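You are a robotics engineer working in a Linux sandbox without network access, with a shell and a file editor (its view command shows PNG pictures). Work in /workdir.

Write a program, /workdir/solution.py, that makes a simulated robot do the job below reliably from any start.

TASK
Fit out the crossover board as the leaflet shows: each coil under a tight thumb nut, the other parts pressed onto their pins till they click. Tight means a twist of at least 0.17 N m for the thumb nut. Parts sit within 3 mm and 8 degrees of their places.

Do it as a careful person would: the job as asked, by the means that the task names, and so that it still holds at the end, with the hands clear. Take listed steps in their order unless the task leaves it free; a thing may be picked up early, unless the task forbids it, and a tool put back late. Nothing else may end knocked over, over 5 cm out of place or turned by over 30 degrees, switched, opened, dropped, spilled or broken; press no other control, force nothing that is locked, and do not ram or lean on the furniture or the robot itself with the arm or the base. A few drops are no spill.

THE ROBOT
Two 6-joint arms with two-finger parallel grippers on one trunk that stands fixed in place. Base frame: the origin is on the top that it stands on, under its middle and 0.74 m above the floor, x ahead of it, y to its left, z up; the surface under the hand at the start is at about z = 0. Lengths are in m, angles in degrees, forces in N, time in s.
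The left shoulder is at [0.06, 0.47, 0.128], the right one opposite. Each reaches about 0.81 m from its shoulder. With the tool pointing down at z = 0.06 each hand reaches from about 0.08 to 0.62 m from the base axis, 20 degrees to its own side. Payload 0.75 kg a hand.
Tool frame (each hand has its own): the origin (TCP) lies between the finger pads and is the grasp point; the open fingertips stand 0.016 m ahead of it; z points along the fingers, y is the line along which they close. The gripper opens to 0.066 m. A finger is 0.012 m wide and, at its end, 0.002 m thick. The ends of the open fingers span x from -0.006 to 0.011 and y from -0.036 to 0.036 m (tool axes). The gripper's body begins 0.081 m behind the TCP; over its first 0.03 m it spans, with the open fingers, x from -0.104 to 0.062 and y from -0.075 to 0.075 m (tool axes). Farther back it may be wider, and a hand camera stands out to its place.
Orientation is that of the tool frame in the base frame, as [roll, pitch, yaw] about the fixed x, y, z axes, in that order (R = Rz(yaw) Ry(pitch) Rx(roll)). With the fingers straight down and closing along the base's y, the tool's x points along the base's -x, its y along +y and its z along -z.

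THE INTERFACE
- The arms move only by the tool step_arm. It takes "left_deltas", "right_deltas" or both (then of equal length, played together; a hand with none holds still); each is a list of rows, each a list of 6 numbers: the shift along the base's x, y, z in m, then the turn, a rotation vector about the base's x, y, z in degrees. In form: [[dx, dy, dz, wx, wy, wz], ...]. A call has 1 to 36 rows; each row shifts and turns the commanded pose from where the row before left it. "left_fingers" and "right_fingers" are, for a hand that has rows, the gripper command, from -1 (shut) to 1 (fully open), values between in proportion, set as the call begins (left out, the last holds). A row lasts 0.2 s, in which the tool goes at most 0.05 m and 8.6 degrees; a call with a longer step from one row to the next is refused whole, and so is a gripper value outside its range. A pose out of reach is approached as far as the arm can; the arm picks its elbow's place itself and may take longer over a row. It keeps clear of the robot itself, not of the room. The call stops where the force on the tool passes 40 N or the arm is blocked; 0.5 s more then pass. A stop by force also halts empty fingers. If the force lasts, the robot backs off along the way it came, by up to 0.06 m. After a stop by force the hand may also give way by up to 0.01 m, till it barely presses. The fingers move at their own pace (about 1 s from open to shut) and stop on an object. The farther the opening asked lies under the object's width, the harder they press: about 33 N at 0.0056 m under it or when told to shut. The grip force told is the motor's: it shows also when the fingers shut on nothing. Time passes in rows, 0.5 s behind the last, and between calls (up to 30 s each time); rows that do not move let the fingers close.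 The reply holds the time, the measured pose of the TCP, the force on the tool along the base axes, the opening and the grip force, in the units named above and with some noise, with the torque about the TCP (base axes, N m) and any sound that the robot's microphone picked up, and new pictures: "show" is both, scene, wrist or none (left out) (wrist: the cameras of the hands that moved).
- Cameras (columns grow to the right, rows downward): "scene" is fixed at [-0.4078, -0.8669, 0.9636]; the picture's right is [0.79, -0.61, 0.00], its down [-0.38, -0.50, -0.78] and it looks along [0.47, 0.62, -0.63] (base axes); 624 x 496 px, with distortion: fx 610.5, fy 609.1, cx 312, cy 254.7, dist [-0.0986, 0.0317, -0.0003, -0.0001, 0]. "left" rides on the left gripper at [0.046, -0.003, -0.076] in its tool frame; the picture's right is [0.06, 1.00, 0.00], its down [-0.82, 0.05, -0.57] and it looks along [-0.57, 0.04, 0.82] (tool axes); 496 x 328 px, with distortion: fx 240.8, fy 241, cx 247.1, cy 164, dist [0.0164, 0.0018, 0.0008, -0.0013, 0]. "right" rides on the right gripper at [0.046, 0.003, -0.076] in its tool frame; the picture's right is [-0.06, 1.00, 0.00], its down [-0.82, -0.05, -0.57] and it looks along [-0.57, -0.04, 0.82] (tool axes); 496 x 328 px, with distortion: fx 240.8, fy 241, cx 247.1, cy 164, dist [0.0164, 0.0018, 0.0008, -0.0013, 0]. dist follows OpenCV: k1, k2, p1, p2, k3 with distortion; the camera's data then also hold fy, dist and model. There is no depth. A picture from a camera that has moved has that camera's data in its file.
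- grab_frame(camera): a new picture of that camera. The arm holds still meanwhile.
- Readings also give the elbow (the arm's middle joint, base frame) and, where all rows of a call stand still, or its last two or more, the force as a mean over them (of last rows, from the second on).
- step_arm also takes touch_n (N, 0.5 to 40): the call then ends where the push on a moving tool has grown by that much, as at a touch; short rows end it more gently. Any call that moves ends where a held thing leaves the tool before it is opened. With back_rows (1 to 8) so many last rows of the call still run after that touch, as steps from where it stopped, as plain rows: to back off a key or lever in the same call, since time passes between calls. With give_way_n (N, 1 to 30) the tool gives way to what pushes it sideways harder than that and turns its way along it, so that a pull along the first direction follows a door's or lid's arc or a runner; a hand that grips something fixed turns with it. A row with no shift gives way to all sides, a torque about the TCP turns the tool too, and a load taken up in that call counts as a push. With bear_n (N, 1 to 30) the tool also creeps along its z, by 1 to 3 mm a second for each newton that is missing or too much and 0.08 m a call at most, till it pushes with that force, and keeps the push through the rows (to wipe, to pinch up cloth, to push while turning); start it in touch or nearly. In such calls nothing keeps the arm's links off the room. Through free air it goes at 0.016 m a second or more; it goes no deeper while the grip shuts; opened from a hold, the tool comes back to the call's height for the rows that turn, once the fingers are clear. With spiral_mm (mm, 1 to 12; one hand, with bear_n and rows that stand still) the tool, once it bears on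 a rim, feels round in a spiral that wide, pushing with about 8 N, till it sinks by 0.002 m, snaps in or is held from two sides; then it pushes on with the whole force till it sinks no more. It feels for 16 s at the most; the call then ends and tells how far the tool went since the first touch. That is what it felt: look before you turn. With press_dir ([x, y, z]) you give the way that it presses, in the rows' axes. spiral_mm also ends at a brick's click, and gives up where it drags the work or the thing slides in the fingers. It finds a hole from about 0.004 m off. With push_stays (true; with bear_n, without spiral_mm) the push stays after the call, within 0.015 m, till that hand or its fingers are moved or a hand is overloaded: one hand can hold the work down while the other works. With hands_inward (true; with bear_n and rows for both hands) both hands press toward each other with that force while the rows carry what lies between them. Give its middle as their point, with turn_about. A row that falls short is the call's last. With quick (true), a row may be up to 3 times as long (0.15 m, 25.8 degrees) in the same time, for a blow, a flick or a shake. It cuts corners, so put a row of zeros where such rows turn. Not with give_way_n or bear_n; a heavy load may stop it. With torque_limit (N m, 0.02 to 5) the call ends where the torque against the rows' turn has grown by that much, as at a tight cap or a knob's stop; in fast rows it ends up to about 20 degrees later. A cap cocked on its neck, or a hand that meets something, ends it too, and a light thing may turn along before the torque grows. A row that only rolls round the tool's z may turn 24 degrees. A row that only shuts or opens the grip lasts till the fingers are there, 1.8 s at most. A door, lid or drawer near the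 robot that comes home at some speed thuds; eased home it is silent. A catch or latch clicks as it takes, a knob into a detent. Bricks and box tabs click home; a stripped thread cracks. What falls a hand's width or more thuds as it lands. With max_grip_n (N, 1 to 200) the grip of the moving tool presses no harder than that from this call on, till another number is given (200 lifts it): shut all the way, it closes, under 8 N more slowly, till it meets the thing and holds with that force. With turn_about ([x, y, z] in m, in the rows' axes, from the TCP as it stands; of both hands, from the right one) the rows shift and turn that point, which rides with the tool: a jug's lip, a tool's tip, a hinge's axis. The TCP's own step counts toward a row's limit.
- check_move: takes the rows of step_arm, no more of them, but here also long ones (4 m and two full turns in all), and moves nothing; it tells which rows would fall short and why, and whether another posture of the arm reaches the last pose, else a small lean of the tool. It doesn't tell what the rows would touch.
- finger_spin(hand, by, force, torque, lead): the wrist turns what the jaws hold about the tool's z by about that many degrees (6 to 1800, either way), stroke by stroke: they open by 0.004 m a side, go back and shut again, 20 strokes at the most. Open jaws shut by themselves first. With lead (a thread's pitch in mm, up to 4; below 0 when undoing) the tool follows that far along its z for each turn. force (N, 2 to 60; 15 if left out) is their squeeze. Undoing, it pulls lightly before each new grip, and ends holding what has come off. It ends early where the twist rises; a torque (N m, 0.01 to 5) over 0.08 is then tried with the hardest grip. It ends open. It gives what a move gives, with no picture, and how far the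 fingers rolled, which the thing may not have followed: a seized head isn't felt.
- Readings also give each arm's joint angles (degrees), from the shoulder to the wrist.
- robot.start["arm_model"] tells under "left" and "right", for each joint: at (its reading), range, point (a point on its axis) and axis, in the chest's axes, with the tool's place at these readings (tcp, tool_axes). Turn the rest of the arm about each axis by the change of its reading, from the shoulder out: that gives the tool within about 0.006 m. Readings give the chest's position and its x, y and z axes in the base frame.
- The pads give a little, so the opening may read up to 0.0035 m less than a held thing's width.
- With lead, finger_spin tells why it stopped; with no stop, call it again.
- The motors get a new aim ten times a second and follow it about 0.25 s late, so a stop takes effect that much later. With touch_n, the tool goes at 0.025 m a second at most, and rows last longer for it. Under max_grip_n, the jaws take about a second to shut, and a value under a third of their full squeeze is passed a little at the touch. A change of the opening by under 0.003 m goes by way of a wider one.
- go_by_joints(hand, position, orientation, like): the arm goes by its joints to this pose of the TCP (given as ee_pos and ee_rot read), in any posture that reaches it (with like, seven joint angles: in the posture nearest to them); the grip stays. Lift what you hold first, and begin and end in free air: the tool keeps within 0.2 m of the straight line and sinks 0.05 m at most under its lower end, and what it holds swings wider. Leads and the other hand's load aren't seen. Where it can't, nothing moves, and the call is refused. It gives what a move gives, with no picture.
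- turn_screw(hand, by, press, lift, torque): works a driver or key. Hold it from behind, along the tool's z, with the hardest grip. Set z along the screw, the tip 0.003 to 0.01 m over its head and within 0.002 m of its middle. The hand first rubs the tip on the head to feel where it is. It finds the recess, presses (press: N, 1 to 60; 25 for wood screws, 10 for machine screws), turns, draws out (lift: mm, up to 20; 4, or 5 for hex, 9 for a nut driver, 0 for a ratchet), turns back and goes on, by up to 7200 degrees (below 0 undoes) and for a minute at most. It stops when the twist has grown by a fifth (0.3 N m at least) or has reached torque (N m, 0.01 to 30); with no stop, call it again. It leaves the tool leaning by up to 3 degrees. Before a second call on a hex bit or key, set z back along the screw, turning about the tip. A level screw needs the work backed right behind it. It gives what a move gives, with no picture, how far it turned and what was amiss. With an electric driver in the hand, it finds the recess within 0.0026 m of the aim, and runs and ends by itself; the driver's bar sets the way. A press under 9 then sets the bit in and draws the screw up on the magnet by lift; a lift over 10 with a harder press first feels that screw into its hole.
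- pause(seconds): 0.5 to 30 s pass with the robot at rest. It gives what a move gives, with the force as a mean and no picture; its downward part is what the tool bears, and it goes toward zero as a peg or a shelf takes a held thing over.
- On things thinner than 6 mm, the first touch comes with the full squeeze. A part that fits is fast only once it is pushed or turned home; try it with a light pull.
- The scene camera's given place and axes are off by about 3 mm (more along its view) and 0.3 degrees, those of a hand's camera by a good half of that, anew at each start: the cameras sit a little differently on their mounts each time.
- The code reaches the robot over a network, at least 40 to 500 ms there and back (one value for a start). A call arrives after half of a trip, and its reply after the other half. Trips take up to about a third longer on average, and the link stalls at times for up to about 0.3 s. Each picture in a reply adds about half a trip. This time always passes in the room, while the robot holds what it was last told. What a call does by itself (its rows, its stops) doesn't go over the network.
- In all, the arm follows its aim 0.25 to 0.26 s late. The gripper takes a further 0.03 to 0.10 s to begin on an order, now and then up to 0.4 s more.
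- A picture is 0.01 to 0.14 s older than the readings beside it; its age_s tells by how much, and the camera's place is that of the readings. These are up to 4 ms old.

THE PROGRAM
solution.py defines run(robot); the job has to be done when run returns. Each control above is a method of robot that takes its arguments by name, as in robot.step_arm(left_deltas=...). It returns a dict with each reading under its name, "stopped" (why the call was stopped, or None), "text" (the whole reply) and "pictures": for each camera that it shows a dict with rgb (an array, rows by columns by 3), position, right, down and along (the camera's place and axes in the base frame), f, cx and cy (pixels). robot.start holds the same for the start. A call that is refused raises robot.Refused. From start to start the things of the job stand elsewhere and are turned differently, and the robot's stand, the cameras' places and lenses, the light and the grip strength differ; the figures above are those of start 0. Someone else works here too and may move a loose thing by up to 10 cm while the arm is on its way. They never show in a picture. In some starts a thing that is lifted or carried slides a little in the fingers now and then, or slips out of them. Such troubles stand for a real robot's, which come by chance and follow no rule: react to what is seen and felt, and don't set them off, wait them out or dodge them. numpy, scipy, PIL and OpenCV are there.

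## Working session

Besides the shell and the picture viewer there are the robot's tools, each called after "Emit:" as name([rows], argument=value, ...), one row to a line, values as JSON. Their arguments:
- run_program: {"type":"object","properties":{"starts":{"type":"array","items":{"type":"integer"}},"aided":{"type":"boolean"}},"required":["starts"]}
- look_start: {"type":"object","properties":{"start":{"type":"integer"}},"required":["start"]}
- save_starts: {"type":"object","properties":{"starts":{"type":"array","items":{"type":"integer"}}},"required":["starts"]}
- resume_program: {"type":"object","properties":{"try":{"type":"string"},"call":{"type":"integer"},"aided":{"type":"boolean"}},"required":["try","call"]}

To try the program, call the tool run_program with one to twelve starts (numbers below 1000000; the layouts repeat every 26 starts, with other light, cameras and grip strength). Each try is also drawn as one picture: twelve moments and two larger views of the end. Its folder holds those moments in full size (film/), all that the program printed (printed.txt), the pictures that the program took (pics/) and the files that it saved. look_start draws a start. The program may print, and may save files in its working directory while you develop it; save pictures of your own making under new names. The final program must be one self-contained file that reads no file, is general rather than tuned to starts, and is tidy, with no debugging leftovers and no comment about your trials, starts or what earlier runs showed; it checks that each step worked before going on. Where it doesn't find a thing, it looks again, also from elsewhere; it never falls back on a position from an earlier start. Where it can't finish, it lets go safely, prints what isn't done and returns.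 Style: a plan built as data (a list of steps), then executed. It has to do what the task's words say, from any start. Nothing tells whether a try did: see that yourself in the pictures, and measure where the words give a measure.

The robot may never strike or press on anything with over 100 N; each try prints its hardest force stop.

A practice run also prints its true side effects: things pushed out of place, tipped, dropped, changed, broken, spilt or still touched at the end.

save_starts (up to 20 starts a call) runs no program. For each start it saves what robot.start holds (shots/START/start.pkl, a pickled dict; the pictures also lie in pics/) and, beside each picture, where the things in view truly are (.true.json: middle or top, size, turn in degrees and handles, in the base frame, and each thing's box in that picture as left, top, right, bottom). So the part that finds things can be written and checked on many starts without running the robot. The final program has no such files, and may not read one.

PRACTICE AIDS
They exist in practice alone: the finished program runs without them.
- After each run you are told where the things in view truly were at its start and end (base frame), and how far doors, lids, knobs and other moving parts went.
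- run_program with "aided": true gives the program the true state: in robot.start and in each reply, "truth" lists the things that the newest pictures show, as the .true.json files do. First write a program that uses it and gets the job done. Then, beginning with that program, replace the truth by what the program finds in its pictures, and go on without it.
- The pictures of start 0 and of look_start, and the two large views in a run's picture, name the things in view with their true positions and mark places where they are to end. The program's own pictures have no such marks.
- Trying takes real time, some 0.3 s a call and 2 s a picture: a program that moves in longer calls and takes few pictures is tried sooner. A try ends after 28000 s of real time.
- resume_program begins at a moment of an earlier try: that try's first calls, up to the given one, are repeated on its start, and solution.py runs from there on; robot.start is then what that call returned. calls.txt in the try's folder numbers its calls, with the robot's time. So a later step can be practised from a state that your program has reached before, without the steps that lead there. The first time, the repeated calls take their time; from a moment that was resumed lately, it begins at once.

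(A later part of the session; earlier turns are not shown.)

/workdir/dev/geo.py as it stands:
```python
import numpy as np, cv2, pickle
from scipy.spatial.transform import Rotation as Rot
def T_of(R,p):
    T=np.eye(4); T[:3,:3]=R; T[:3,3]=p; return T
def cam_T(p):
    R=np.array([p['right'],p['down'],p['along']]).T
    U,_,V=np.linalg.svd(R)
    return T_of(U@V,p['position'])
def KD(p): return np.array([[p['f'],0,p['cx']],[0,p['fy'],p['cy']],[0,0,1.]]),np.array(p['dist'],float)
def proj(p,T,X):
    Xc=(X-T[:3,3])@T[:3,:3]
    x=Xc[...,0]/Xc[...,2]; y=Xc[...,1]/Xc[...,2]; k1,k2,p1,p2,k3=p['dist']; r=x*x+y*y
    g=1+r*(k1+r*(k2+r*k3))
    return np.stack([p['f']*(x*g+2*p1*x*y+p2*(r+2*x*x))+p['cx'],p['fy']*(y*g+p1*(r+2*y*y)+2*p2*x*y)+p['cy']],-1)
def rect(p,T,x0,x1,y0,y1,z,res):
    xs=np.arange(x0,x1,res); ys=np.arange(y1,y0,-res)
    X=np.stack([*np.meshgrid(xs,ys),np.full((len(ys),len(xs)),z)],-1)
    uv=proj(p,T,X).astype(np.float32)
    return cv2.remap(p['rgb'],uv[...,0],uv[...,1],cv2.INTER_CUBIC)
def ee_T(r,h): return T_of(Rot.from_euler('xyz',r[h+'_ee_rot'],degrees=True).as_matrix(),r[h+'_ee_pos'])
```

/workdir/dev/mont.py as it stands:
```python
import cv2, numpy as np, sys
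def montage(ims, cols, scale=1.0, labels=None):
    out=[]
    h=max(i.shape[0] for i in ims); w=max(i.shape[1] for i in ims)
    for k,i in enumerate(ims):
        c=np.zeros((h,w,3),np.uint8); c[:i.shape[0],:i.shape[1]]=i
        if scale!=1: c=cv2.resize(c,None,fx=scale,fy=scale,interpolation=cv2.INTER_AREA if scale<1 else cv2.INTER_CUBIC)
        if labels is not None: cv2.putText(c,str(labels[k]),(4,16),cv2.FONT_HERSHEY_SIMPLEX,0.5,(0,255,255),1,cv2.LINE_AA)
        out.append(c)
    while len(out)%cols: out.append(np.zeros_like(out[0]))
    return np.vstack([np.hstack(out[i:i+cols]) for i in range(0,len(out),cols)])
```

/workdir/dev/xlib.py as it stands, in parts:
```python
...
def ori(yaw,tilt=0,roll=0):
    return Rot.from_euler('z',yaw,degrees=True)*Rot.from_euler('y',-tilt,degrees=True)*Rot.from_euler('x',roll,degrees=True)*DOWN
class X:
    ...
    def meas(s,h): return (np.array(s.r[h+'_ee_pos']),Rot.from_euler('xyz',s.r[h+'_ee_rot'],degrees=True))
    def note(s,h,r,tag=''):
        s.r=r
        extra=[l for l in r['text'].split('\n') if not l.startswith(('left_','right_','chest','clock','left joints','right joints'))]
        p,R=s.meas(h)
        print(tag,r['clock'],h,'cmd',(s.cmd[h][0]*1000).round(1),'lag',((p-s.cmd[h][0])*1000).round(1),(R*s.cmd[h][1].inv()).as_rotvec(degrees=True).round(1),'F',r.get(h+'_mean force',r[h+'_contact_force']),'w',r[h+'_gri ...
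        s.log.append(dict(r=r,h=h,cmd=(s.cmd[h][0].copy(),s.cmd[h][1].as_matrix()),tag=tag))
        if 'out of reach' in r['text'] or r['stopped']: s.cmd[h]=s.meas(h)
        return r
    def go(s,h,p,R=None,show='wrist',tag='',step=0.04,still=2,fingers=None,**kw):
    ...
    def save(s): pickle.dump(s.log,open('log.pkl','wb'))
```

View /workdir/v/a.png

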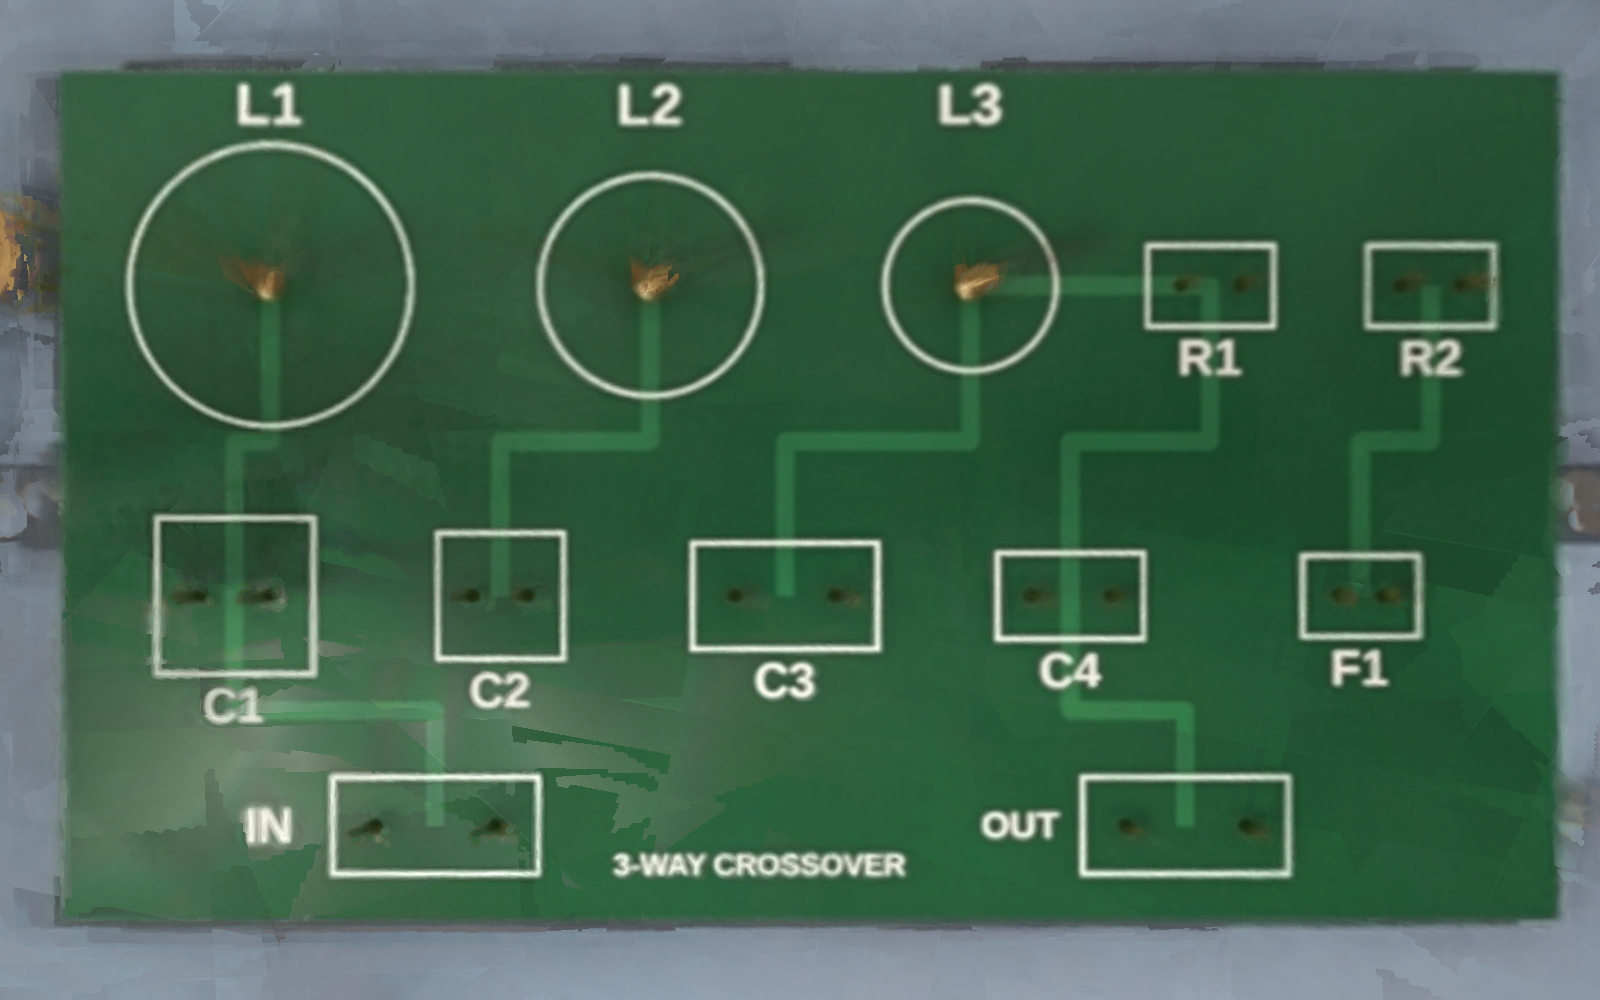

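```bash
cd /workdir; cat > dev/errfit.py <<'E'
import sys; sys.path.insert(0,'dev')
from board0 import *; from kin import *
from scipy.optimize import least_squares
np.set_printoptions(suppress=True,linewidth=170,precision=2)
M,good=pickle.load(open('dev/ba2.pkl','rb'))
J=[0,1,3,4,5,6]
for run,st in (('005_start0',0),('005_start26',26)):
    S=pickle.load(open(f'shots/{st}/start.pkl','rb'))
    V=[v for v in good if v['run']==run and v['m'] is not None]
    for v in V:
        h=v['h']; v['E']=ee_T(v['r'],h); v['C']=cam_T(v['p']); v['q']=np.array(v['r'][h+'_joint angles'])
        T,F=fk(S['arm_model'][h],v['q'],frames=True); v['F']=[F[j] for j in J]
        f=np.array(v['r'][h+'_mean force']); tq=np.array(v['r'][h+'_wrist_torque'])
        v['tau']=np.array([a@(np.cross(T[:3,3]-p,f)+tq) for p,a in v['F']])
        Fa=v['F']; com=[(0.5*(Fa[1][0]+Fa[2][0]),0.8,1),(Fa[3][0],0.8,2),(T[:3,3]-0.12*T[:3,2],0.9,5)]
        v['g']=np.array([sum(a@np.cross(c-p,[0,0,-9.81*m]) for c,m,k in com if k>=j) for j,(p,a) in enumerate(Fa)])
    def res(x,mode):
        B=T_of(Rot.from_euler('z',x[3]).as_matrix(),x[:3]); out=[]
        for v in V:
            y=x[4:34] if v['h']=='left' else x[34:]
            dq=y[:6]+y[12:18]*v['g']*(mode>0)+y[18:24]*v['tau']*(mode>1)
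            T=np.eye(4)
            for (p,a),d in zip(v['F'],dq):
                R=Rot.from_rotvec(a*d).as_matrix(); T=T@T_of(R,p-R@p)
            T=T_of(Rot.from_rotvec(y[27:30]*(mode>2)).as_matrix(),y[24:27]*(mode>2))@T
            C=T@v['C']@T_of(Rot.from_rotvec(y[9:12]).as_matrix(),y[6:9])
            C2=B@v['T']
            out+=[(C[:3,3]-C2[:3,3])/0.0003,Rot.from_matrix(C[:3,:3]@C2[:3,:3].T).as_rotvec()/0.002]
        pr=np.r_[[0.05]*6,[0.002]*3,[0.004]*3,[0.01]*12,[0.01]*3,[0.01]*3]
        return np.r_[np.concatenate(out),x[4:34]/pr,x[34:]/pr]
    for mode in (0,1,2,3):
        s=least_squares(res,np.r_[0.27,-0.05,0.018,-1.55,np.zeros(60)],args=(mode,),x_scale=0.01); x=s.x
        r=s.fun[:-60].reshape(-1,6)
        print(run,mode,'rms mm',(r[:,:3].std(0)*0.3),'deg',np.degrees(r[:,3:].std(0)*0.002),'B',x[:3]*1000,np.degrees(x[3]).round(2))
        for y in (x[4:34],x[34:]): print('    dq',np.degrees(y[:6]),'cam',y[6:9]*1000,np.degrees(y[9:12]),*(['g',np.degrees(y[12:18])] if mode else []),*(['tau',np.degrees(y[18:24])] if mode>1 else []),*(['base',y[24:27]*1000,np.degrees(y[27:])] if mode>2 else []))
E
python3 dev/errfit.py
```

```text
005_start0 0 rms mm [0.4  0.18 0.2 ] deg [0.05 0.1  0.04] B [269.68 -45.18  24.31] -89.84
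    dq [-0.3   0.03 -0.05 -0.58  1.03 -1.25] cam [ 0.68  2.49 -5.24] [-0.33 -0.07 -0.04]
    dq [-0.78 -0.49  0.12  3.35 -0.62  5.36] cam [ 2.26  1.   -0.22] [-0.11  0.08  0.07]
005_start0 1 rms mm [0.38 0.2  0.16] deg [0.04 0.1  0.05] B [268.9  -45.19  25.61] -89.85
    dq [-0.21 -0.26 -0.22 -0.59  1.11 -1.17] cam [ 0.68  2.76 -5.58] [-0.33 -0.07 -0.04] g [-0.    0.02  0.05 -0.36 -0.38 -0.  ]
    dq [-0.69 -0.87  0.31  3.35 -0.5   5.46] cam [ 2.25  1.14 -0.41] [-0.11  0.08  0.07] g [-0.    0.03 -0.05 -0.2  -0.37  0.  ]
005_start0 2 rms mm [0.38 0.19 0.15] deg [0.04 0.1  0.05] B [268.96 -45.2   25.57] -89.84
    dq [-0.22 -0.23 -0.35 -0.58  1.12 -1.18] cam [ 0.68  2.75 -5.56] [-0.33 -0.07 -0.04] g [ 0.    0.02  0.08 -0.31 -0.43 -0.  ] tau [ 0.01  0.   -0.   -0.06 -0.   -0.02]
    dq [-0.7  -0.84  0.46  3.35 -0.51  5.45] cam [ 2.24  1.18 -0.48] [-0.11  0.08  0.07] g [-0.    0.03 -0.08 -0.24 -0.35  0.  ] tau [ 0.02 -0.01  0.    0.06 -0.   -0.09]
005_start0 3 rms mm [0.34 0.17 0.14] deg [0.03 0.09 0.04] B [268.36 -44.28  28.11] -89.64
    dq [-0.36 -0.01  0.22 -0.13  1.08 -1.2 ] cam [ 0.7   2.4  -4.96] [-0.32 -0.06 -0.04] g [-0.    0.   -0.1  -0.37 -0.36 -0.  ] tau [-0.02 -0.   -0.   -0.04 -0.01 -0.15] base [-0.05  2.24  1.33] [ 0.27 -0.38  0.02]
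    dq [-0.42 -1.24  0.28  3.34 -0.58  5.5 ] cam [ 2.24  1.22 -0.49] [-0.1   0.08  0.07] g [ 0.    0.02 -0.08 -0.42 -0.32  0.  ] tau [ 0.01 -0.    0.    0.12 -0.   -0.11] base [ 0.05 -2.24 -1.33] [-0.63  0.38 -0.02]
005_start26 0 rms mm [0.51 0.14 0.24] deg [0.04 0.12 0.05] B [270.36 -45.65  25.22] -89.78
    dq [-0.34 -0.05 -0.17 -0.65  1.17 -1.36] cam [-1.29  0.01 -0.92] [-0.11  0.07  0.07]
    dq [-0.75 -0.64  0.12  3.27 -0.49  5.3 ] cam [ 0.4   0.26 -3.77] [-0.07 -0.11 -0.04]
005_start26 1 rms mm [0.49 0.16 0.2 ] deg [0.04 0.12 0.05] B [269.44 -45.7   26.63] -89.8
    dq [-0.25 -0.31 -0.47 -0.66  1.26 -1.27] cam [-1.27  0.31 -1.3 ] [-0.1   0.07  0.07] g [-0.    0.02  0.08 -0.33 -0.32 -0.  ]
    dq [-0.65 -1.14  0.54  3.27 -0.34  5.42] cam [ 0.39  0.35 -3.89] [-0.08 -0.11 -0.04] g [-0.    0.05 -0.11 -0.3  -0.34 -0.  ]
005_start26 2 rms mm [0.48 0.16 0.19] deg [0.04 0.12 0.05] B [269.31 -45.63  26.78] -89.78
    dq [-0.23 -0.31 -0.68 -0.66  1.25 -1.24] cam [-1.28  0.34 -1.35] [-0.1   0.07  0.07] g [-0.    0.01  0.14 -0.33 -0.4  -0.  ] tau [ 0.03  0.    0.    0.12 -0.01  0.07]
    dq [-0.63 -1.13  0.66  3.27 -0.32  5.43] cam [ 0.38  0.35 -3.91] [-0.08 -0.11 -0.04] g [-0.    0.05 -0.14 -0.33 -0.31 -0.  ] tau [ 0.   -0.01  0.    0.03 -0.01 -0.1 ]
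005_start26 3 rms mm [0.4  0.13 0.2 ] deg [0.04 0.12 0.04] B [268.55 -44.21  27.98] -89.5
    dq [-0.43 -0.24  0.37 -0.12  1.39 -1.24] cam [-1.26  0.22 -1.1 ] [-0.09  0.07  0.07] g [-0.    0.02 -0.15 -0.48 -0.42 -0.  ] tau [ 0.03 -0.01  0.    0.16 -0.01  0.  ] base [ 0.09  1.89 -1.18] [ 0.16 -0.54  0.02]
    dq [-0.31 -0.99  0.26  3.21 -0.59  5.44] cam [ 0.39  0.09 -3.5 ] [-0.07 -0.11 -0.04] g [ 0.    0.01 -0.08 -0.3  -0.21  0.  ] tau [-0.02 -0.    0.   -0.08 -0.   -0.01] base [-0.09 -1.89  1.18] [-0.41  0.33 -0.02]
```

```bash
cd /workdir; cat dev/xlib.py - > solution.py <<'E'
import sys
def run(robot):
    so=sys.stdout; sys.stdout=open('out.txt','w')
    x=X(robot)
    h='right'
    x.go('left',[0.3,0.35,0.2],ori(0),show='none')
    P=np.array([0.27,-0.06,0.10]); R=ori(90)
    x.go(h,P,R,show='none')
    for i in range(3): x.note(h,robot.pause(seconds=1.0),'pause')
    for d,n in (([0,0,1],14),([0,0,-1],14),([0,1,0],6),([0,-1,0],8),([1,0,0],6),([-1,0,0],8)):
        for i in range(n):
            P=P+np.array(d)*0.001; x.go(h,P,R,show='none',tag=f'step{d}',still=1)
    # decaying oscillation
    for k in range(4):
        P=np.array([0.27,-0.06,0.10])+np.array([[0.03,0,0],[0,0.03,0],[0,-0.03,0.03],[-0.03,0,-0.02]][k])
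        x.go(h,P,R,show='none',tag='away')
        P=np.array([0.27,-0.06,0.10])
        x.go(h,P,R,show='none',tag='back')
        for it in range(4):
            p,Rm=x.meas(h); c,Rc=x.cmd[h]
            x.go(h,c+(P-p),R*Rm.inv()*Rc,show='none',tag='corr',still=1)
            p,Rm=x.meas(h); print('     err',((p-P)*1000).round(1),(Rm*R.inv()).as_rotvec(degrees=True).round(1))
    x.go(h,[0.27,-0.40,0.08],ori(0),show='none')
    for f in (1,0.7,0.4,0.1,-0.2,-0.5,-0.75,-1):
        x.go(h,[0.27,-0.40,0.08],ori(0),fingers=f,tag=f'fing{f}',still=4)
    x.go('left',[0.25,0.32,0.08],ori(0),show='none')
    for f in (1,0.7,0.4,0.1,-0.2,-0.5,-0.75,-1):
        x.go('left',[0.25,0.32,0.08],ori(0),fingers=f,tag=f'fing{f}',still=4)
    x.save(); sys.stdout.close(); sys.stdout=so
E
```

```text
(no output)
```

Emit:
run_program(starts=[0])

```text
start 0: the program ran to its end; ended at 150 s after 103 calls; force stops 0; side effects: none; picture: runs/006_start0/film.png
truly, at the start (base frame, m): large coil middle [0.478, 0.372, 0.014], turned 171.0 degrees; small coil middle [0.273, 0.169, 0.008], turned 30.0 degrees; thumb nut middle [0.322, 0.127, 0.007], turned -179.0 degrees; thumb nut middle [0.329, 0.231, 0.007], turned 107.0 degrees; thumb nut middle [0.136, 0.042, 0.007], turned 28.0 degrees; blue capacitor middle [0.089, -0.007, 0.024], turned -176.0 degrees; black capacitor middle [0.232, -0.358, 0.018], turned -144.0 degrees; yellow capacitor middle [0.145, -0.325, 0.014], turned -70.0 degrees; red capacitor middle [0.465, -0.268, 0.012], turned -37.0 degrees; tweeter fuse middle [0.397, -0.231, 0.012], turned -123.0 degrees; cement resistor middle [0.445, -0.361, 0.017], turned 56.0 degrees; cement resistor middle [0.192, -0.251, 0.017], turned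 -136.0 degrees; terminal strip middle [0.103, -0.072, 0.01], turned 128.0 degrees; terminal strip middle [0.303, -0.299, 0.01], turned -91.0 degrees; leaflet middle [0.542, -0.012, 0.133], turned -90.0 degrees
truly, at the end (base frame, m): large coil middle [0.478, 0.372, 0.014], turned 171.0 degrees; small coil middle [0.273, 0.169, 0.008], turned 30.0 degrees; thumb nut middle [0.322, 0.127, 0.007], turned -179.0 degrees; thumb nut middle [0.329, 0.231, 0.007], turned 107.0 degrees; thumb nut middle [0.136, 0.042, 0.007], turned 28.0 degrees; blue capacitor middle [0.089, -0.007, 0.024], turned -176.0 degrees; black capacitor middle [0.232, -0.358, 0.018], turned -144.0 degrees; yellow capacitor middle [0.145, -0.325, 0.014], turned -70.0 degrees; tweeter fuse middle [0.397, -0.231, 0.012], turned -123.0 degrees; cement resistor middle [0.445, -0.361, 0.017], turned 56.0 degrees; terminal strip middle [0.103, -0.072, 0.01], turned 128.0 degrees; terminal strip middle [0.303, -0.299, 0.01], turned -91.0 degrees; leaflet middle [0.542, -0.012, 0.133], turned -90.0 degrees; screw block middle [0.19, 0.765, 0.009], turned -90.0 degrees
```

```bash
cd /workdir; cat > dev/ik.py <<'E'
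import numpy as np
from scipy.spatial.transform import Rotation as Rot
def ik(h,p,R):
    s=1 if h=='left' else -1
    w=p-0.1997*R[:,2]-np.array([0.06,0.47*s,0.1282])
    az=np.arctan2(w[1],w[0]); r=np.hypot(w[0],w[1]); d=np.hypot(r,w[2]); a,b=0.3059,0.3
    el=np.arctan2(w[2],r)+np.arccos(np.clip((a*a+d*d-b*b)/(2*a*d),-1,1))
    fa=np.arctan2(w[2]-a*np.sin(el),r-a*np.cos(el))
    F=Rot.from_euler('ZY',[az,-fa]).as_matrix()
    G=F.T@R@np.array([[0,0,-1],[0,1,0],[1,0,0]]).T.T
    G=F.T@np.c_[R[:,2],R[:,1],-R[:,0]]
    e=Rot.from_matrix(G).as_euler('XYX')
    if abs(e[0])>np.pi/2: e=np.array([e[0]-np.sign(e[0])*np.pi,-e[1],e[2]-np.sign(e[2])*np.pi])
    q2=78.77-np.degrees(el)
    return np.array([np.degrees(az),q2,90-np.degrees(fa)-q2,*np.degrees(e)])
E
python3 - <<'E'
import sys,pickle,glob; sys.path.insert(0,'dev')
from ik import *
np.set_printoptions(suppress=True,linewidth=170,precision=2)
L=pickle.load(open(sorted(glob.glob('runs/*_start0/log.pkl'))[-1],'rb'))
for e in L[1:]:
    h=e['h']; r=e['r']; p=np.array(r[h+'_ee_pos']); R=Rot.from_euler('xyz',r[h+'_ee_rot'],degrees=True).as_matrix()
    q=ik(h,p,R); qc=ik(h,*e['cmd'])
    if e is L[1]: print(q,r[h+'_joint angles'])
    if 'fing' in e['tag']: print(e['tag'],r[h+'_grip_width'],end='; '); continue
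    print(e['tag'].replace(' ',''),r['clock'],(p*1000).round(1),(q-qc),np.array(r[h+'_contact_force']))
E
grep err runs/006_start0/out.txt
```

```text
[ 62.41  22.81  82.68   1.06  75.15 -27.46] [62.4, 22.8, 0.0, 82.6, 1.1, 75.3, -27.5]
 6.3 [269.  -62.3 101.9] [-0.47 -0.16 -0.12  1.06  0.92 -0.34] [-1.7 -2.4  1.9]
pause 8.2 [269.  -62.3 101.7] [-0.47 -0.14 -0.1   1.06  0.88 -0.34] [-1.1 -3.3  1.6]
pause 10.0 [269.  -62.3 101.4] [-0.47 -0.13 -0.06  1.06  0.83 -0.34] [-1.6 -2.9  1.6]
pause 11.8 [269.  -62.2 101.2] [-0.44 -0.04 -0.16  1.01  0.93 -0.3 ] [-0.2 -2.8  1.3]
step[0,0,1] 13.0 [269.  -62.2 101.1] [-0.44  0.02 -0.04  1.01  0.75 -0.3 ] [-3.7 -6.5 -1.5]
step[0,0,1] 14.2 [269.  -62.2 101.1] [-0.44  0.07  0.08  1.01  0.58 -0.3 ] [-0.9 -3.1  0.4]
step[0,0,1] 15.5 [268.8 -62.5 101. ] [-0.45  0.15  0.17  1.05  0.54 -0.33] [-1.8 -3.3 -0.8]
step[0,0,1] 16.6 [268.6 -62.8 101.1] [-0.47  0.22  0.24  1.1   0.54 -0.35] [-1.7 -1.2 -1.2]
step[0,0,1] 17.9 [268.3 -63.5 101.3] [-0.47  0.26  0.33  1.09  0.63 -0.35] [-3.2 -5.3 -2.9]
step[0,0,1] 19.1 [268.1 -63.4 102.1] [-0.45  0.27  0.36  1.09  0.6  -0.42] [-2.9 -6.2 -2.3]
step[0,0,1] 20.3 [268.  -62.9 103.3] [-0.41  0.33  0.21  1.09  0.67 -0.37] [-0.9 -4.1 -3.1]
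step[0,0,1] 21.5 [268.3 -62.5 103.9] [-0.42  0.45  0.11  1.09  0.66 -0.38] [-1.8 -2.7 -2.1]
step[0,0,1] 22.8 [268.  -62.9 104.3] [-0.37  0.5   0.15  1.    0.75 -0.3 ] [-1.5 -4.5 -4.2]
step[0,0,1] 23.9 [268.1 -62.9 104.8] [-0.4   0.47  0.29  1.04  0.55 -0.34] [-2.6 -3.2 -3. ]
step[0,0,1] 25.1 [268.  -63.1 105.7] [-0.42  0.52  0.23  1.09  0.69 -0.37] [-2.3 -3.6 -3.2]
step[0,0,1] 26.4 [268.  -63.3 105.9] [-0.41  0.59  0.29  1.04  0.66 -0.34] [-1.1 -1.5 -3.7]
step[0,0,1] 27.6 [267.9 -62.9 107.7] [-0.37  0.61  0.1   1.03  0.83 -0.4 ] [-1.8 -4.6 -3.8]
step[0,0,1] 28.8 [267.9 -62.8 108.4] [-0.37  0.64  0.12  1.03  0.78 -0.39] [-2.8 -4.1 -3.8]
step[0,0,-1] 30.0 [268.  -62.7 108.7] [-0.37  0.6  -0.08  1.03  1.02 -0.4 ] [ 2.3  3.  -0.2]
step[0,0,-1] 31.2 [268.  -62.7 108.8] [-0.39  0.49 -0.12  1.08  1.08 -0.43] [ 0.1 -1.9 -1.6]
step[0,0,-1] 32.4 [268.2 -62.4 108.9] [-0.36  0.47 -0.32  0.99  1.25 -0.38] [-0.6 -1.9 -0.4]
step[0,0,-1] 33.6 [268.6 -61.7 108.4] [-0.36  0.45 -0.39  0.99  1.11 -0.39] [2.6 3.5 1.7]
step[0,0,-1] 34.8 [268.5 -61.7 108.3] [-0.35  0.4  -0.49  0.99  1.26 -0.38] [1.8 2.7 1.4]
step[0,0,-1] 36.0 [268.7 -61.4 108.2] [-0.38  0.37 -0.61  1.04  1.33 -0.42] [0.7 0.9 1.6]
step[0,0,-1] 37.2 [269.3 -60.8 108.2] [-0.41  0.32 -0.74  1.05  1.28 -0.36] [1.  3.3 2.4]
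step[0,0,-1] 38.5 [268.9 -61.3 106.7] [-0.4   0.22 -0.48  1.05  1.12 -0.35] [0.8 0.8 2.1]
step[0,0,-1] 39.7 [269.1 -60.8 106.5] [-0.37  0.19 -0.6   1.    1.13 -0.31] [1.4 2.  3.8]
step[0,0,-1] 40.9 [269.  -60.9 106.3] [-0.36  0.13 -0.65  1.01  1.25 -0.31] [1.  1.  2.5]
step[0,0,-1] 42.1 [269.  -60.7 105.1] [-0.35  0.17 -0.68  1.01  1.24 -0.3 ] [2.  3.8 3.4]
step[0,0,-1] 43.3 [268.7 -61.6 103.8] [-0.35  0.06 -0.45  0.96  1.2  -0.29] [1.2 3.7 2.1]
step[0,0,-1] 44.5 [268.7 -61.6 103.6] [-0.37 -0.04 -0.45  1.01  1.21 -0.33] [0.2 1.2 2.7]
step[0,0,-1] 45.7 [268.9 -61.1 103.4] [-0.38 -0.04 -0.6   1.06  1.28 -0.35] [1.6 2.1 3.8]
step[0,1,0] 46.9 [268.7 -61.1 102.8] [-0.42 -0.19 -0.24  1.06  1.07 -0.39] [-0.1  0.   3.3]
step[0,1,0] 48.1 [268.7 -60.9 101.8] [-0.44 -0.22 -0.    1.01  0.95 -0.5 ] [-3.1 -5.4  0.5]
step[0,1,0] 49.4 [268.8 -60.9 100.7] [-0.51 -0.17  0.15  1.    0.98 -0.56] [-5.4 -9.3 -2. ]
step[0,1,0] 50.6 [268.9 -59.1 100.6] [-0.46 -0.11  0.07  0.96  0.86 -0.5 ] [-4.7 -9.7 -2.3]
step[0,1,0] 51.8 [268.9 -58.4 100.4] [-0.49 -0.21  0.27  1.01  0.67 -0.55] [ -4.7 -10.   -0.4]
step[0,1,0] 53.0 [269.  -57.  101.1] [-0.48 -0.17  0.07  1.01  0.83 -0.53] [-4.9 -9.2 -2.7]
step[0,-1,0] 54.2 [269.  -56.9 101.1] [-0.42  0.02 -0.23  1.01  0.94 -0.47] [-1.8 -5.1  0.3]
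step[0,-1,0] 55.4 [269.  -56.9 101. ] [-0.36  0.19 -0.5   1.01  1.03 -0.42] [ 0.  -0.5  2.4]
step[0,-1,0] 56.6 [268.4 -57.7  99.8] [-0.28  0.39 -0.57  1.01  1.13 -0.34] [3.  5.4 2. ]
step[0,-1,0] 57.7 [267.8 -58.5  98.5] [-0.21  0.59 -0.63  1.01  1.22 -0.26] [2.8 6.4 1.4]
step[0,-1,0] 59.0 [267.8 -58.6  98.4] [-0.16  0.74 -0.86  1.01  1.29 -0.21] [2.4 6.1 1.6]
step[0,-1,0] 60.2 [267.6 -59.8  96.4] [-0.16  0.89 -0.69  1.05  1.11 -0.23] [3.8 6.9 1.3]
step[0,-1,0] 61.4 [267.2 -61.9  94.1] [-0.16  1.   -0.41  1.    1.03 -0.22] [5.1 9.9 0.9]
step[0,-1,0] 62.5 [267.2 -62.4  93.3] [-0.11  1.19 -0.55  0.95  1.07 -0.16] [ 6.1 10.9  1.1]
step[1,0,0] 63.8 [268.1 -63.1  93.7] [-0.16  0.99 -0.3   1.    0.94 -0.22] [ 4.6  8.8 -0.2]
step[1,0,0] 65.1 [269.3 -63.5  93.7] [-0.21  0.94 -0.22  0.99  0.92 -0.26] [ 1.2  2.6 -1.6]
step[1,0,0] 66.3 [269.4 -63.5  93.9] [-0.11  0.85 -0.12  0.99  0.9  -0.16] [ 1.   3.2 -2.5]
step[1,0,0] 67.5 [270.7 -64.2  93.8] [-0.18  0.76  0.03  0.99  0.83 -0.23] [ 1.6  2.2 -1.4]
step[1,0,0] 68.7 [272.3 -64.5  94.6] [-0.28  0.66  0.03  1.03  0.85 -0.34] [-1.9 -3.8 -4.1]
step[1,0,0] 69.9 [272.4 -64.4  94.8] [-0.18  0.59  0.11  1.03  0.85 -0.24] [-2.1 -3.3 -3. ]
step[-1,0,0] 71.1 [272.5 -64.3  95.1] [-0.27  0.59  0.04  0.99  0.78 -0.33] [-1.  -2.7 -1.5]
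step[-1,0,0] 72.3 [272.2 -64.3  95.1] [-0.35  0.66 -0.06  0.99  0.81 -0.41] [ 0.6  1.7 -2.6]
step[-1,0,0] 73.5 [271.9 -64.2  95.2] [-0.42  0.73 -0.19  0.99  0.88 -0.48] [ 3.5  5.9 -1.1]
step[-1,0,0] 74.7 [271.8 -64.3  95.3] [-0.53  0.78 -0.3   0.99  0.93 -0.58] [ 3.1  6.  -1.1]
step[-1,0,0] 75.9 [270.2 -64.2  94.4] [-0.47  0.89 -0.29  1.04  0.94 -0.54] [5.  8.3 0. ]
step[-1,0,0] 77.2 [269.8 -64.1  94.4] [-0.54  0.96 -0.39  1.04  0.98 -0.61] [5.1 9.  1.5]
step[-1,0,0] 78.3 [268.7 -63.6  94.5] [-0.5   1.02 -0.52  1.04  1.04 -0.67] [ 4.8  8.5 -0.1]
step[-1,0,0] 79.5 [267.5 -64.1  94.2] [-0.49  1.   -0.42  1.    1.04 -0.54] [ 5.1  9.7 -0.4]
away 80.9 [298.  -62.6 100. ] [-0.35 -0.11  0.19  0.96  0.7  -0.07] [ -5.5 -10.3  -1.3]
back 82.3 [267.8 -59.7  92.5] [-0.16  1.65 -1.13  0.99  1.55 -0.39] [ 6.8 12.8 -0.8]
corr 83.5 [270.3 -60.1  99.3] [-0.35  1.63 -0.99  1.39  1.38 -0.92] [ 6.1 12.5 -0.1]
corr 84.7 [271.  -61.   99.4] [-0.53  1.58 -0.78  1.4   1.22 -0.79] [ 4.2  9.6 -3.2]
corr 85.9 [270.5 -60.7  99.6] [-0.48  1.49 -0.57  1.07  1.04 -0.65] [ 3.7  7.6 -3.8]
corr 87.1 [270.3 -61.   99.9] [-0.48  1.35 -0.33  0.84  0.94 -0.58] [ 3.3  4.8 -4.7]
away 88.7 [269.3 -32.4 100.3] [-0.27 -0.01 -0.03  0.56  0.76 -0.58] [ -5.2 -10.5  -2. ]
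back 90.1 [269.6 -60.9  92.7] [-0.46  1.62 -1.13  1.08  1.62 -0.52] [ 6.5 12.6 -1.3]
corr 91.2 [270.6 -60.3  99.5] [-0.65  1.47 -0.8   1.36  1.22 -1.11] [ 5.8 11.8 -1. ]
corr 92.4 [270.1 -60.1  99.7] [-0.62  1.35 -0.56  1.23  0.9  -0.73] [ 4.5  7.9 -2.8]
corr 93.7 [269.  -61.5 100. ] [-0.54  1.13 -0.21  1.12  0.95 -0.82] [ 1.4  3.4 -3. ]
corr 94.9 [269.8 -60.7 101.2] [-0.54  0.99 -0.22  1.08  1.2  -1.01] [ 1.2  2.4 -2. ]
away 96.3 [269.5 -90.1 123.2] [-0.37  1.19 -0.43  0.94  0.67 -0.58] [ 5.4  9.4 -1. ]
back 97.9 [267.8 -65.  101.3] [-0.44 -0.41  0.41  0.95  1.05 -0.89] [-4.6 -8.5  0.1]
corr 99.1 [269.9 -58.8  99.4] [-0.4  -0.32  0.36  1.07  0.81 -0.7 ] [-5.7 -9.7 -1.3]
corr 100.3 [270.3 -58.8  99.4] [-0.37 -0.2   0.29  1.07  0.54 -0.56] [-2.3 -4.6 -0.4]
corr 101.5 [270.3 -58.8  99.4] [-0.31 -0.03  0.13  1.02  0.39 -0.38] [-1.2  0.2 -1.1]
corr 102.8 [269.6 -60.5  99.2] [-0.28  0.11  0.08  0.97  0.63 -0.23] [-2.4 -5.1 -1.6]
away 104.2 [237.8 -63.6  72.4] [-0.24  0.94  0.08  0.75  0.84 -0.69] [ 5.6 12.3 -1.8]
back 105.6 [269.1 -62.7 100.6] [-0.36 -0.18  0.17  0.73  0.6  -0.26] [ -5.2 -10.1  -1.3]
corr 106.8 [269.6 -61.5  99.6] [-0.65 -0.18  0.24  1.34  0.93 -0.62] [-4.3 -9.6  0.7]
corr 108.0 [269.5 -59.2 100.3] [-0.51  0.01 -0.13  1.26  1.28 -0.86] [ -4.2 -10.1  -1.5]
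corr 109.2 [270.9 -58.1 100.4] [-0.37  0.21 -0.52  0.94  1.2  -0.44] [1.6 2.4 3.2]
corr 110.3 [268.9 -59.7  96.8] [-0.17  0.37 -0.14  0.79  0.71 -0.5 ] [ 1.9  4.8 -0.6]
 114.0 [ 268.7 -400.4   83.9] [-0.42 -0.85 -0.14  0.55  0.83 -0.89] [ 7.6  2.9 -0.7]
fing1 0.0659; fing0.7 0.056; fing0.4 0.0464; fing0.1 0.0359; fing-0.2 0.026; fing-0.5 0.0162; fing-0.75 0.0082; fing-1 0.0;  132.9 [248.4 322.7  87.4] [ 0.76 -1.89  0.11 -0.68  1.07  1.1 ] [ 0.6 -1.   4.7]
fing1 0.0659; fing0.7 0.0561; fing0.4 0.0461; fing0.1 0.0361; fing-0.2 0.0259; fing-0.5 0.016; fing-0.75 0.0081; fing-1 0.0001;      err [ 0.3 -0.1 -0.7] [0.2 0.3 0.2]
     err [ 1.  -1.  -0.6] [-0.  -0.  -0.3]
     err [ 0.5 -0.7 -0.4] [-0.1 -0.3  0. ]
     err [ 0.3 -1.  -0.1] [-0.1 -0.2  0. ]
     err [ 0.6 -0.3 -0.5] [0.3 0.1 0.3]
     err [ 0.1 -0.1 -0.3] [ 0.1 -0.2 -0.3]
     err [-1.  -1.5  0. ] [-0.2 -0.   0.2]
     err [-0.2 -0.7  1.2] [-0.1 -0.   0.2]
     err [-0.1  1.2 -0.6] [ 0.2 -0.  -0.2]
     err [ 0.3  1.2 -0.6] [ 0.2 -0.1 -0.1]
     err [ 0.3  1.2 -0.6] [ 0.1 -0.1 -0.1]
     err [-0.4 -0.5 -0.8] [-0.3  0.1 -0.1]
     err [-0.4 -1.5 -0.4] [-0.1  0.7 -0.1]
     err [-0.5  0.8  0.3] [-0.2 -0.   0.4]
     err [0.9 1.9 0.4] [ 0.1 -0.4 -0.2]
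     err [-1.1  0.3 -3.2] [-0.1 -0.1  0.3]
```

```bash
cd /workdir; python3 - <<'E'
import sys; sys.path.insert(0,'dev')
from mont import *; from geo import *
L=pickle.load(open('runs/006_start0/log.pkl','rb'))
ims=[];lab=[]
for i,e in enumerate(L):
    if e['r']['pictures'] and e['tag'] in('fing1','fing0.1','fing-0.5','fing-1') and e['h']=='right':
        im=e['r']['pictures'][e['h']]['rgb'][:,:,::-1]
        ims.append((255*(im/255.)**0.6).astype(np.uint8)); lab.append(e['tag'])
cv2.imwrite('v/a.png',montage(ims,2,1.6,lab))
E
cat dev/xlib.py - > solution.py <<'E'
import sys
def run(robot):
    so=sys.stdout; sys.stdout=open('out.txt','w')
    x=X(robot)
    T=robot.start['truth']
    x.go('left',[0.3,0.35,0.2],ori(0),show='none')
    done=set()
    for t in T:
        c=np.array(t['centre']); n=t['name']
        if n in done or n=='leaflet' or np.hypot(*c[:2])<0.2: continue
        done.add(n)
        h='left' if c[1]>0 else 'right'
        az=np.degrees(np.arctan2(c[1]-(0.47 if h=='left' else -0.47),c[0]-0.06))
        for da in (-100,0,100):
            R=ori(az+da)
            top=c[2]*2
            x.go(h,[x.cmd[h][0][0],x.cmd[h][0][1],0.11],show='none') if da==-100 else None
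            if da==-100: x.go(h,[c[0],c[1],0.11],R,show='none')
            x.go(h,[c[0],c[1],top+0.03],R,tag=n)
        x.log[-1]['t']=t
    x.save(); sys.stdout.close(); sys.stdout=so
E
```

```text
(no output)
```

View /workdir/v/a.png

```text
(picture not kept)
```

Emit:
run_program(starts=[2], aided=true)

```text
start 2: the program ran to its end; ended at 158 s after 56 calls; force stops 0; side effects: none; picture: runs/007_start2/film.png
truly, at the start (base frame, m): large coil middle [0.464, 0.031, 0.014], turned 85.0 degrees; medium coil middle [0.429, 0.286, 0.011], turned -11.0 degrees; small coil middle [0.225, 0.309, 0.008], turned 136.0 degrees; thumb nut middle [0.444, 0.446, 0.007], turned 132.0 degrees; thumb nut middle [0.361, 0.23, 0.007], turned -90.0 degrees; thumb nut middle [0.453, 0.126, 0.007], turned 62.0 degrees; blue capacitor middle [0.505, -0.381, 0.024], turned -35.0 degrees; black capacitor middle [0.42, -0.25, 0.018], turned 55.0 degrees; yellow capacitor middle [0.347, -0.28, 0.014], turned -61.0 degrees; red capacitor middle [0.366, -0.209, 0.012], turned -164.0 degrees; tweeter fuse middle [0.54, -0.267, 0.012], turned 1.0 degrees; cement resistor middle [0.493, -0.102, 0.017], turned -149.0 degrees; cement resistor middle [0.498, -0.143, 0.017], turned -168.0 degrees; terminal strip middle [0.305, -0.403, 0.01], turned 2.0 degrees; terminal strip middle [0.206, -0.493, 0.01], turned -32.0 degrees; leaflet middle [0.627, 0.02, 0.133], turned -89.0 degrees
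truly, at the end (base frame, m): large coil middle [0.464, 0.031, 0.014], turned 85.0 degrees; medium coil middle [0.429, 0.286, 0.011], turned -11.0 degrees; small coil middle [0.225, 0.309, 0.008], turned 136.0 degrees; thumb nut middle [0.444, 0.446, 0.007], turned 132.0 degrees; thumb nut middle [0.361, 0.23, 0.007], turned -90.0 degrees; thumb nut middle [0.453, 0.126, 0.007], turned 62.0 degrees; blue capacitor middle [0.505, -0.381, 0.024], turned -35.0 degrees; black capacitor middle [0.42, -0.25, 0.018], turned 55.0 degrees; yellow capacitor middle [0.347, -0.28, 0.014], turned -61.0 degrees; cement resistor middle [0.493, -0.102, 0.017], turned -149.0 degrees; cement resistor middle [0.498, -0.143, 0.017], turned -168.0 degrees; terminal strip middle [0.305, -0.403, 0.01], turned 2.0 degrees; terminal strip middle [0.206, -0.493, 0.01], turned -32.0 degrees; cross screwdriver middle [0.41, 0.815, 0.015], turned 0.0 degrees; screw block middle [0.24, 0.815, 0.009], turned -90.0 degrees
```

```bash
cd /workdir; python3 - <<'E'
import sys,glob; sys.path.insert(0,'dev')
from mont import *; from geo import *
L=pickle.load(open(sorted(glob.glob('runs/*_start2/log.pkl'))[-1],'rb'))
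ims=[];lab=[]
for i,e in enumerate(L):
    if e['r']['pictures']:
        im=e['r']['pictures'][e['h']]['rgb'][:,:,::-1]
        ims.append(im[0:140,180:320][::-1,::-1].copy()); lab.append(e['tag'])
cv2.imwrite('v/b.png',montage(ims,6,2.3,lab))
E
```

```text
(no output)
```

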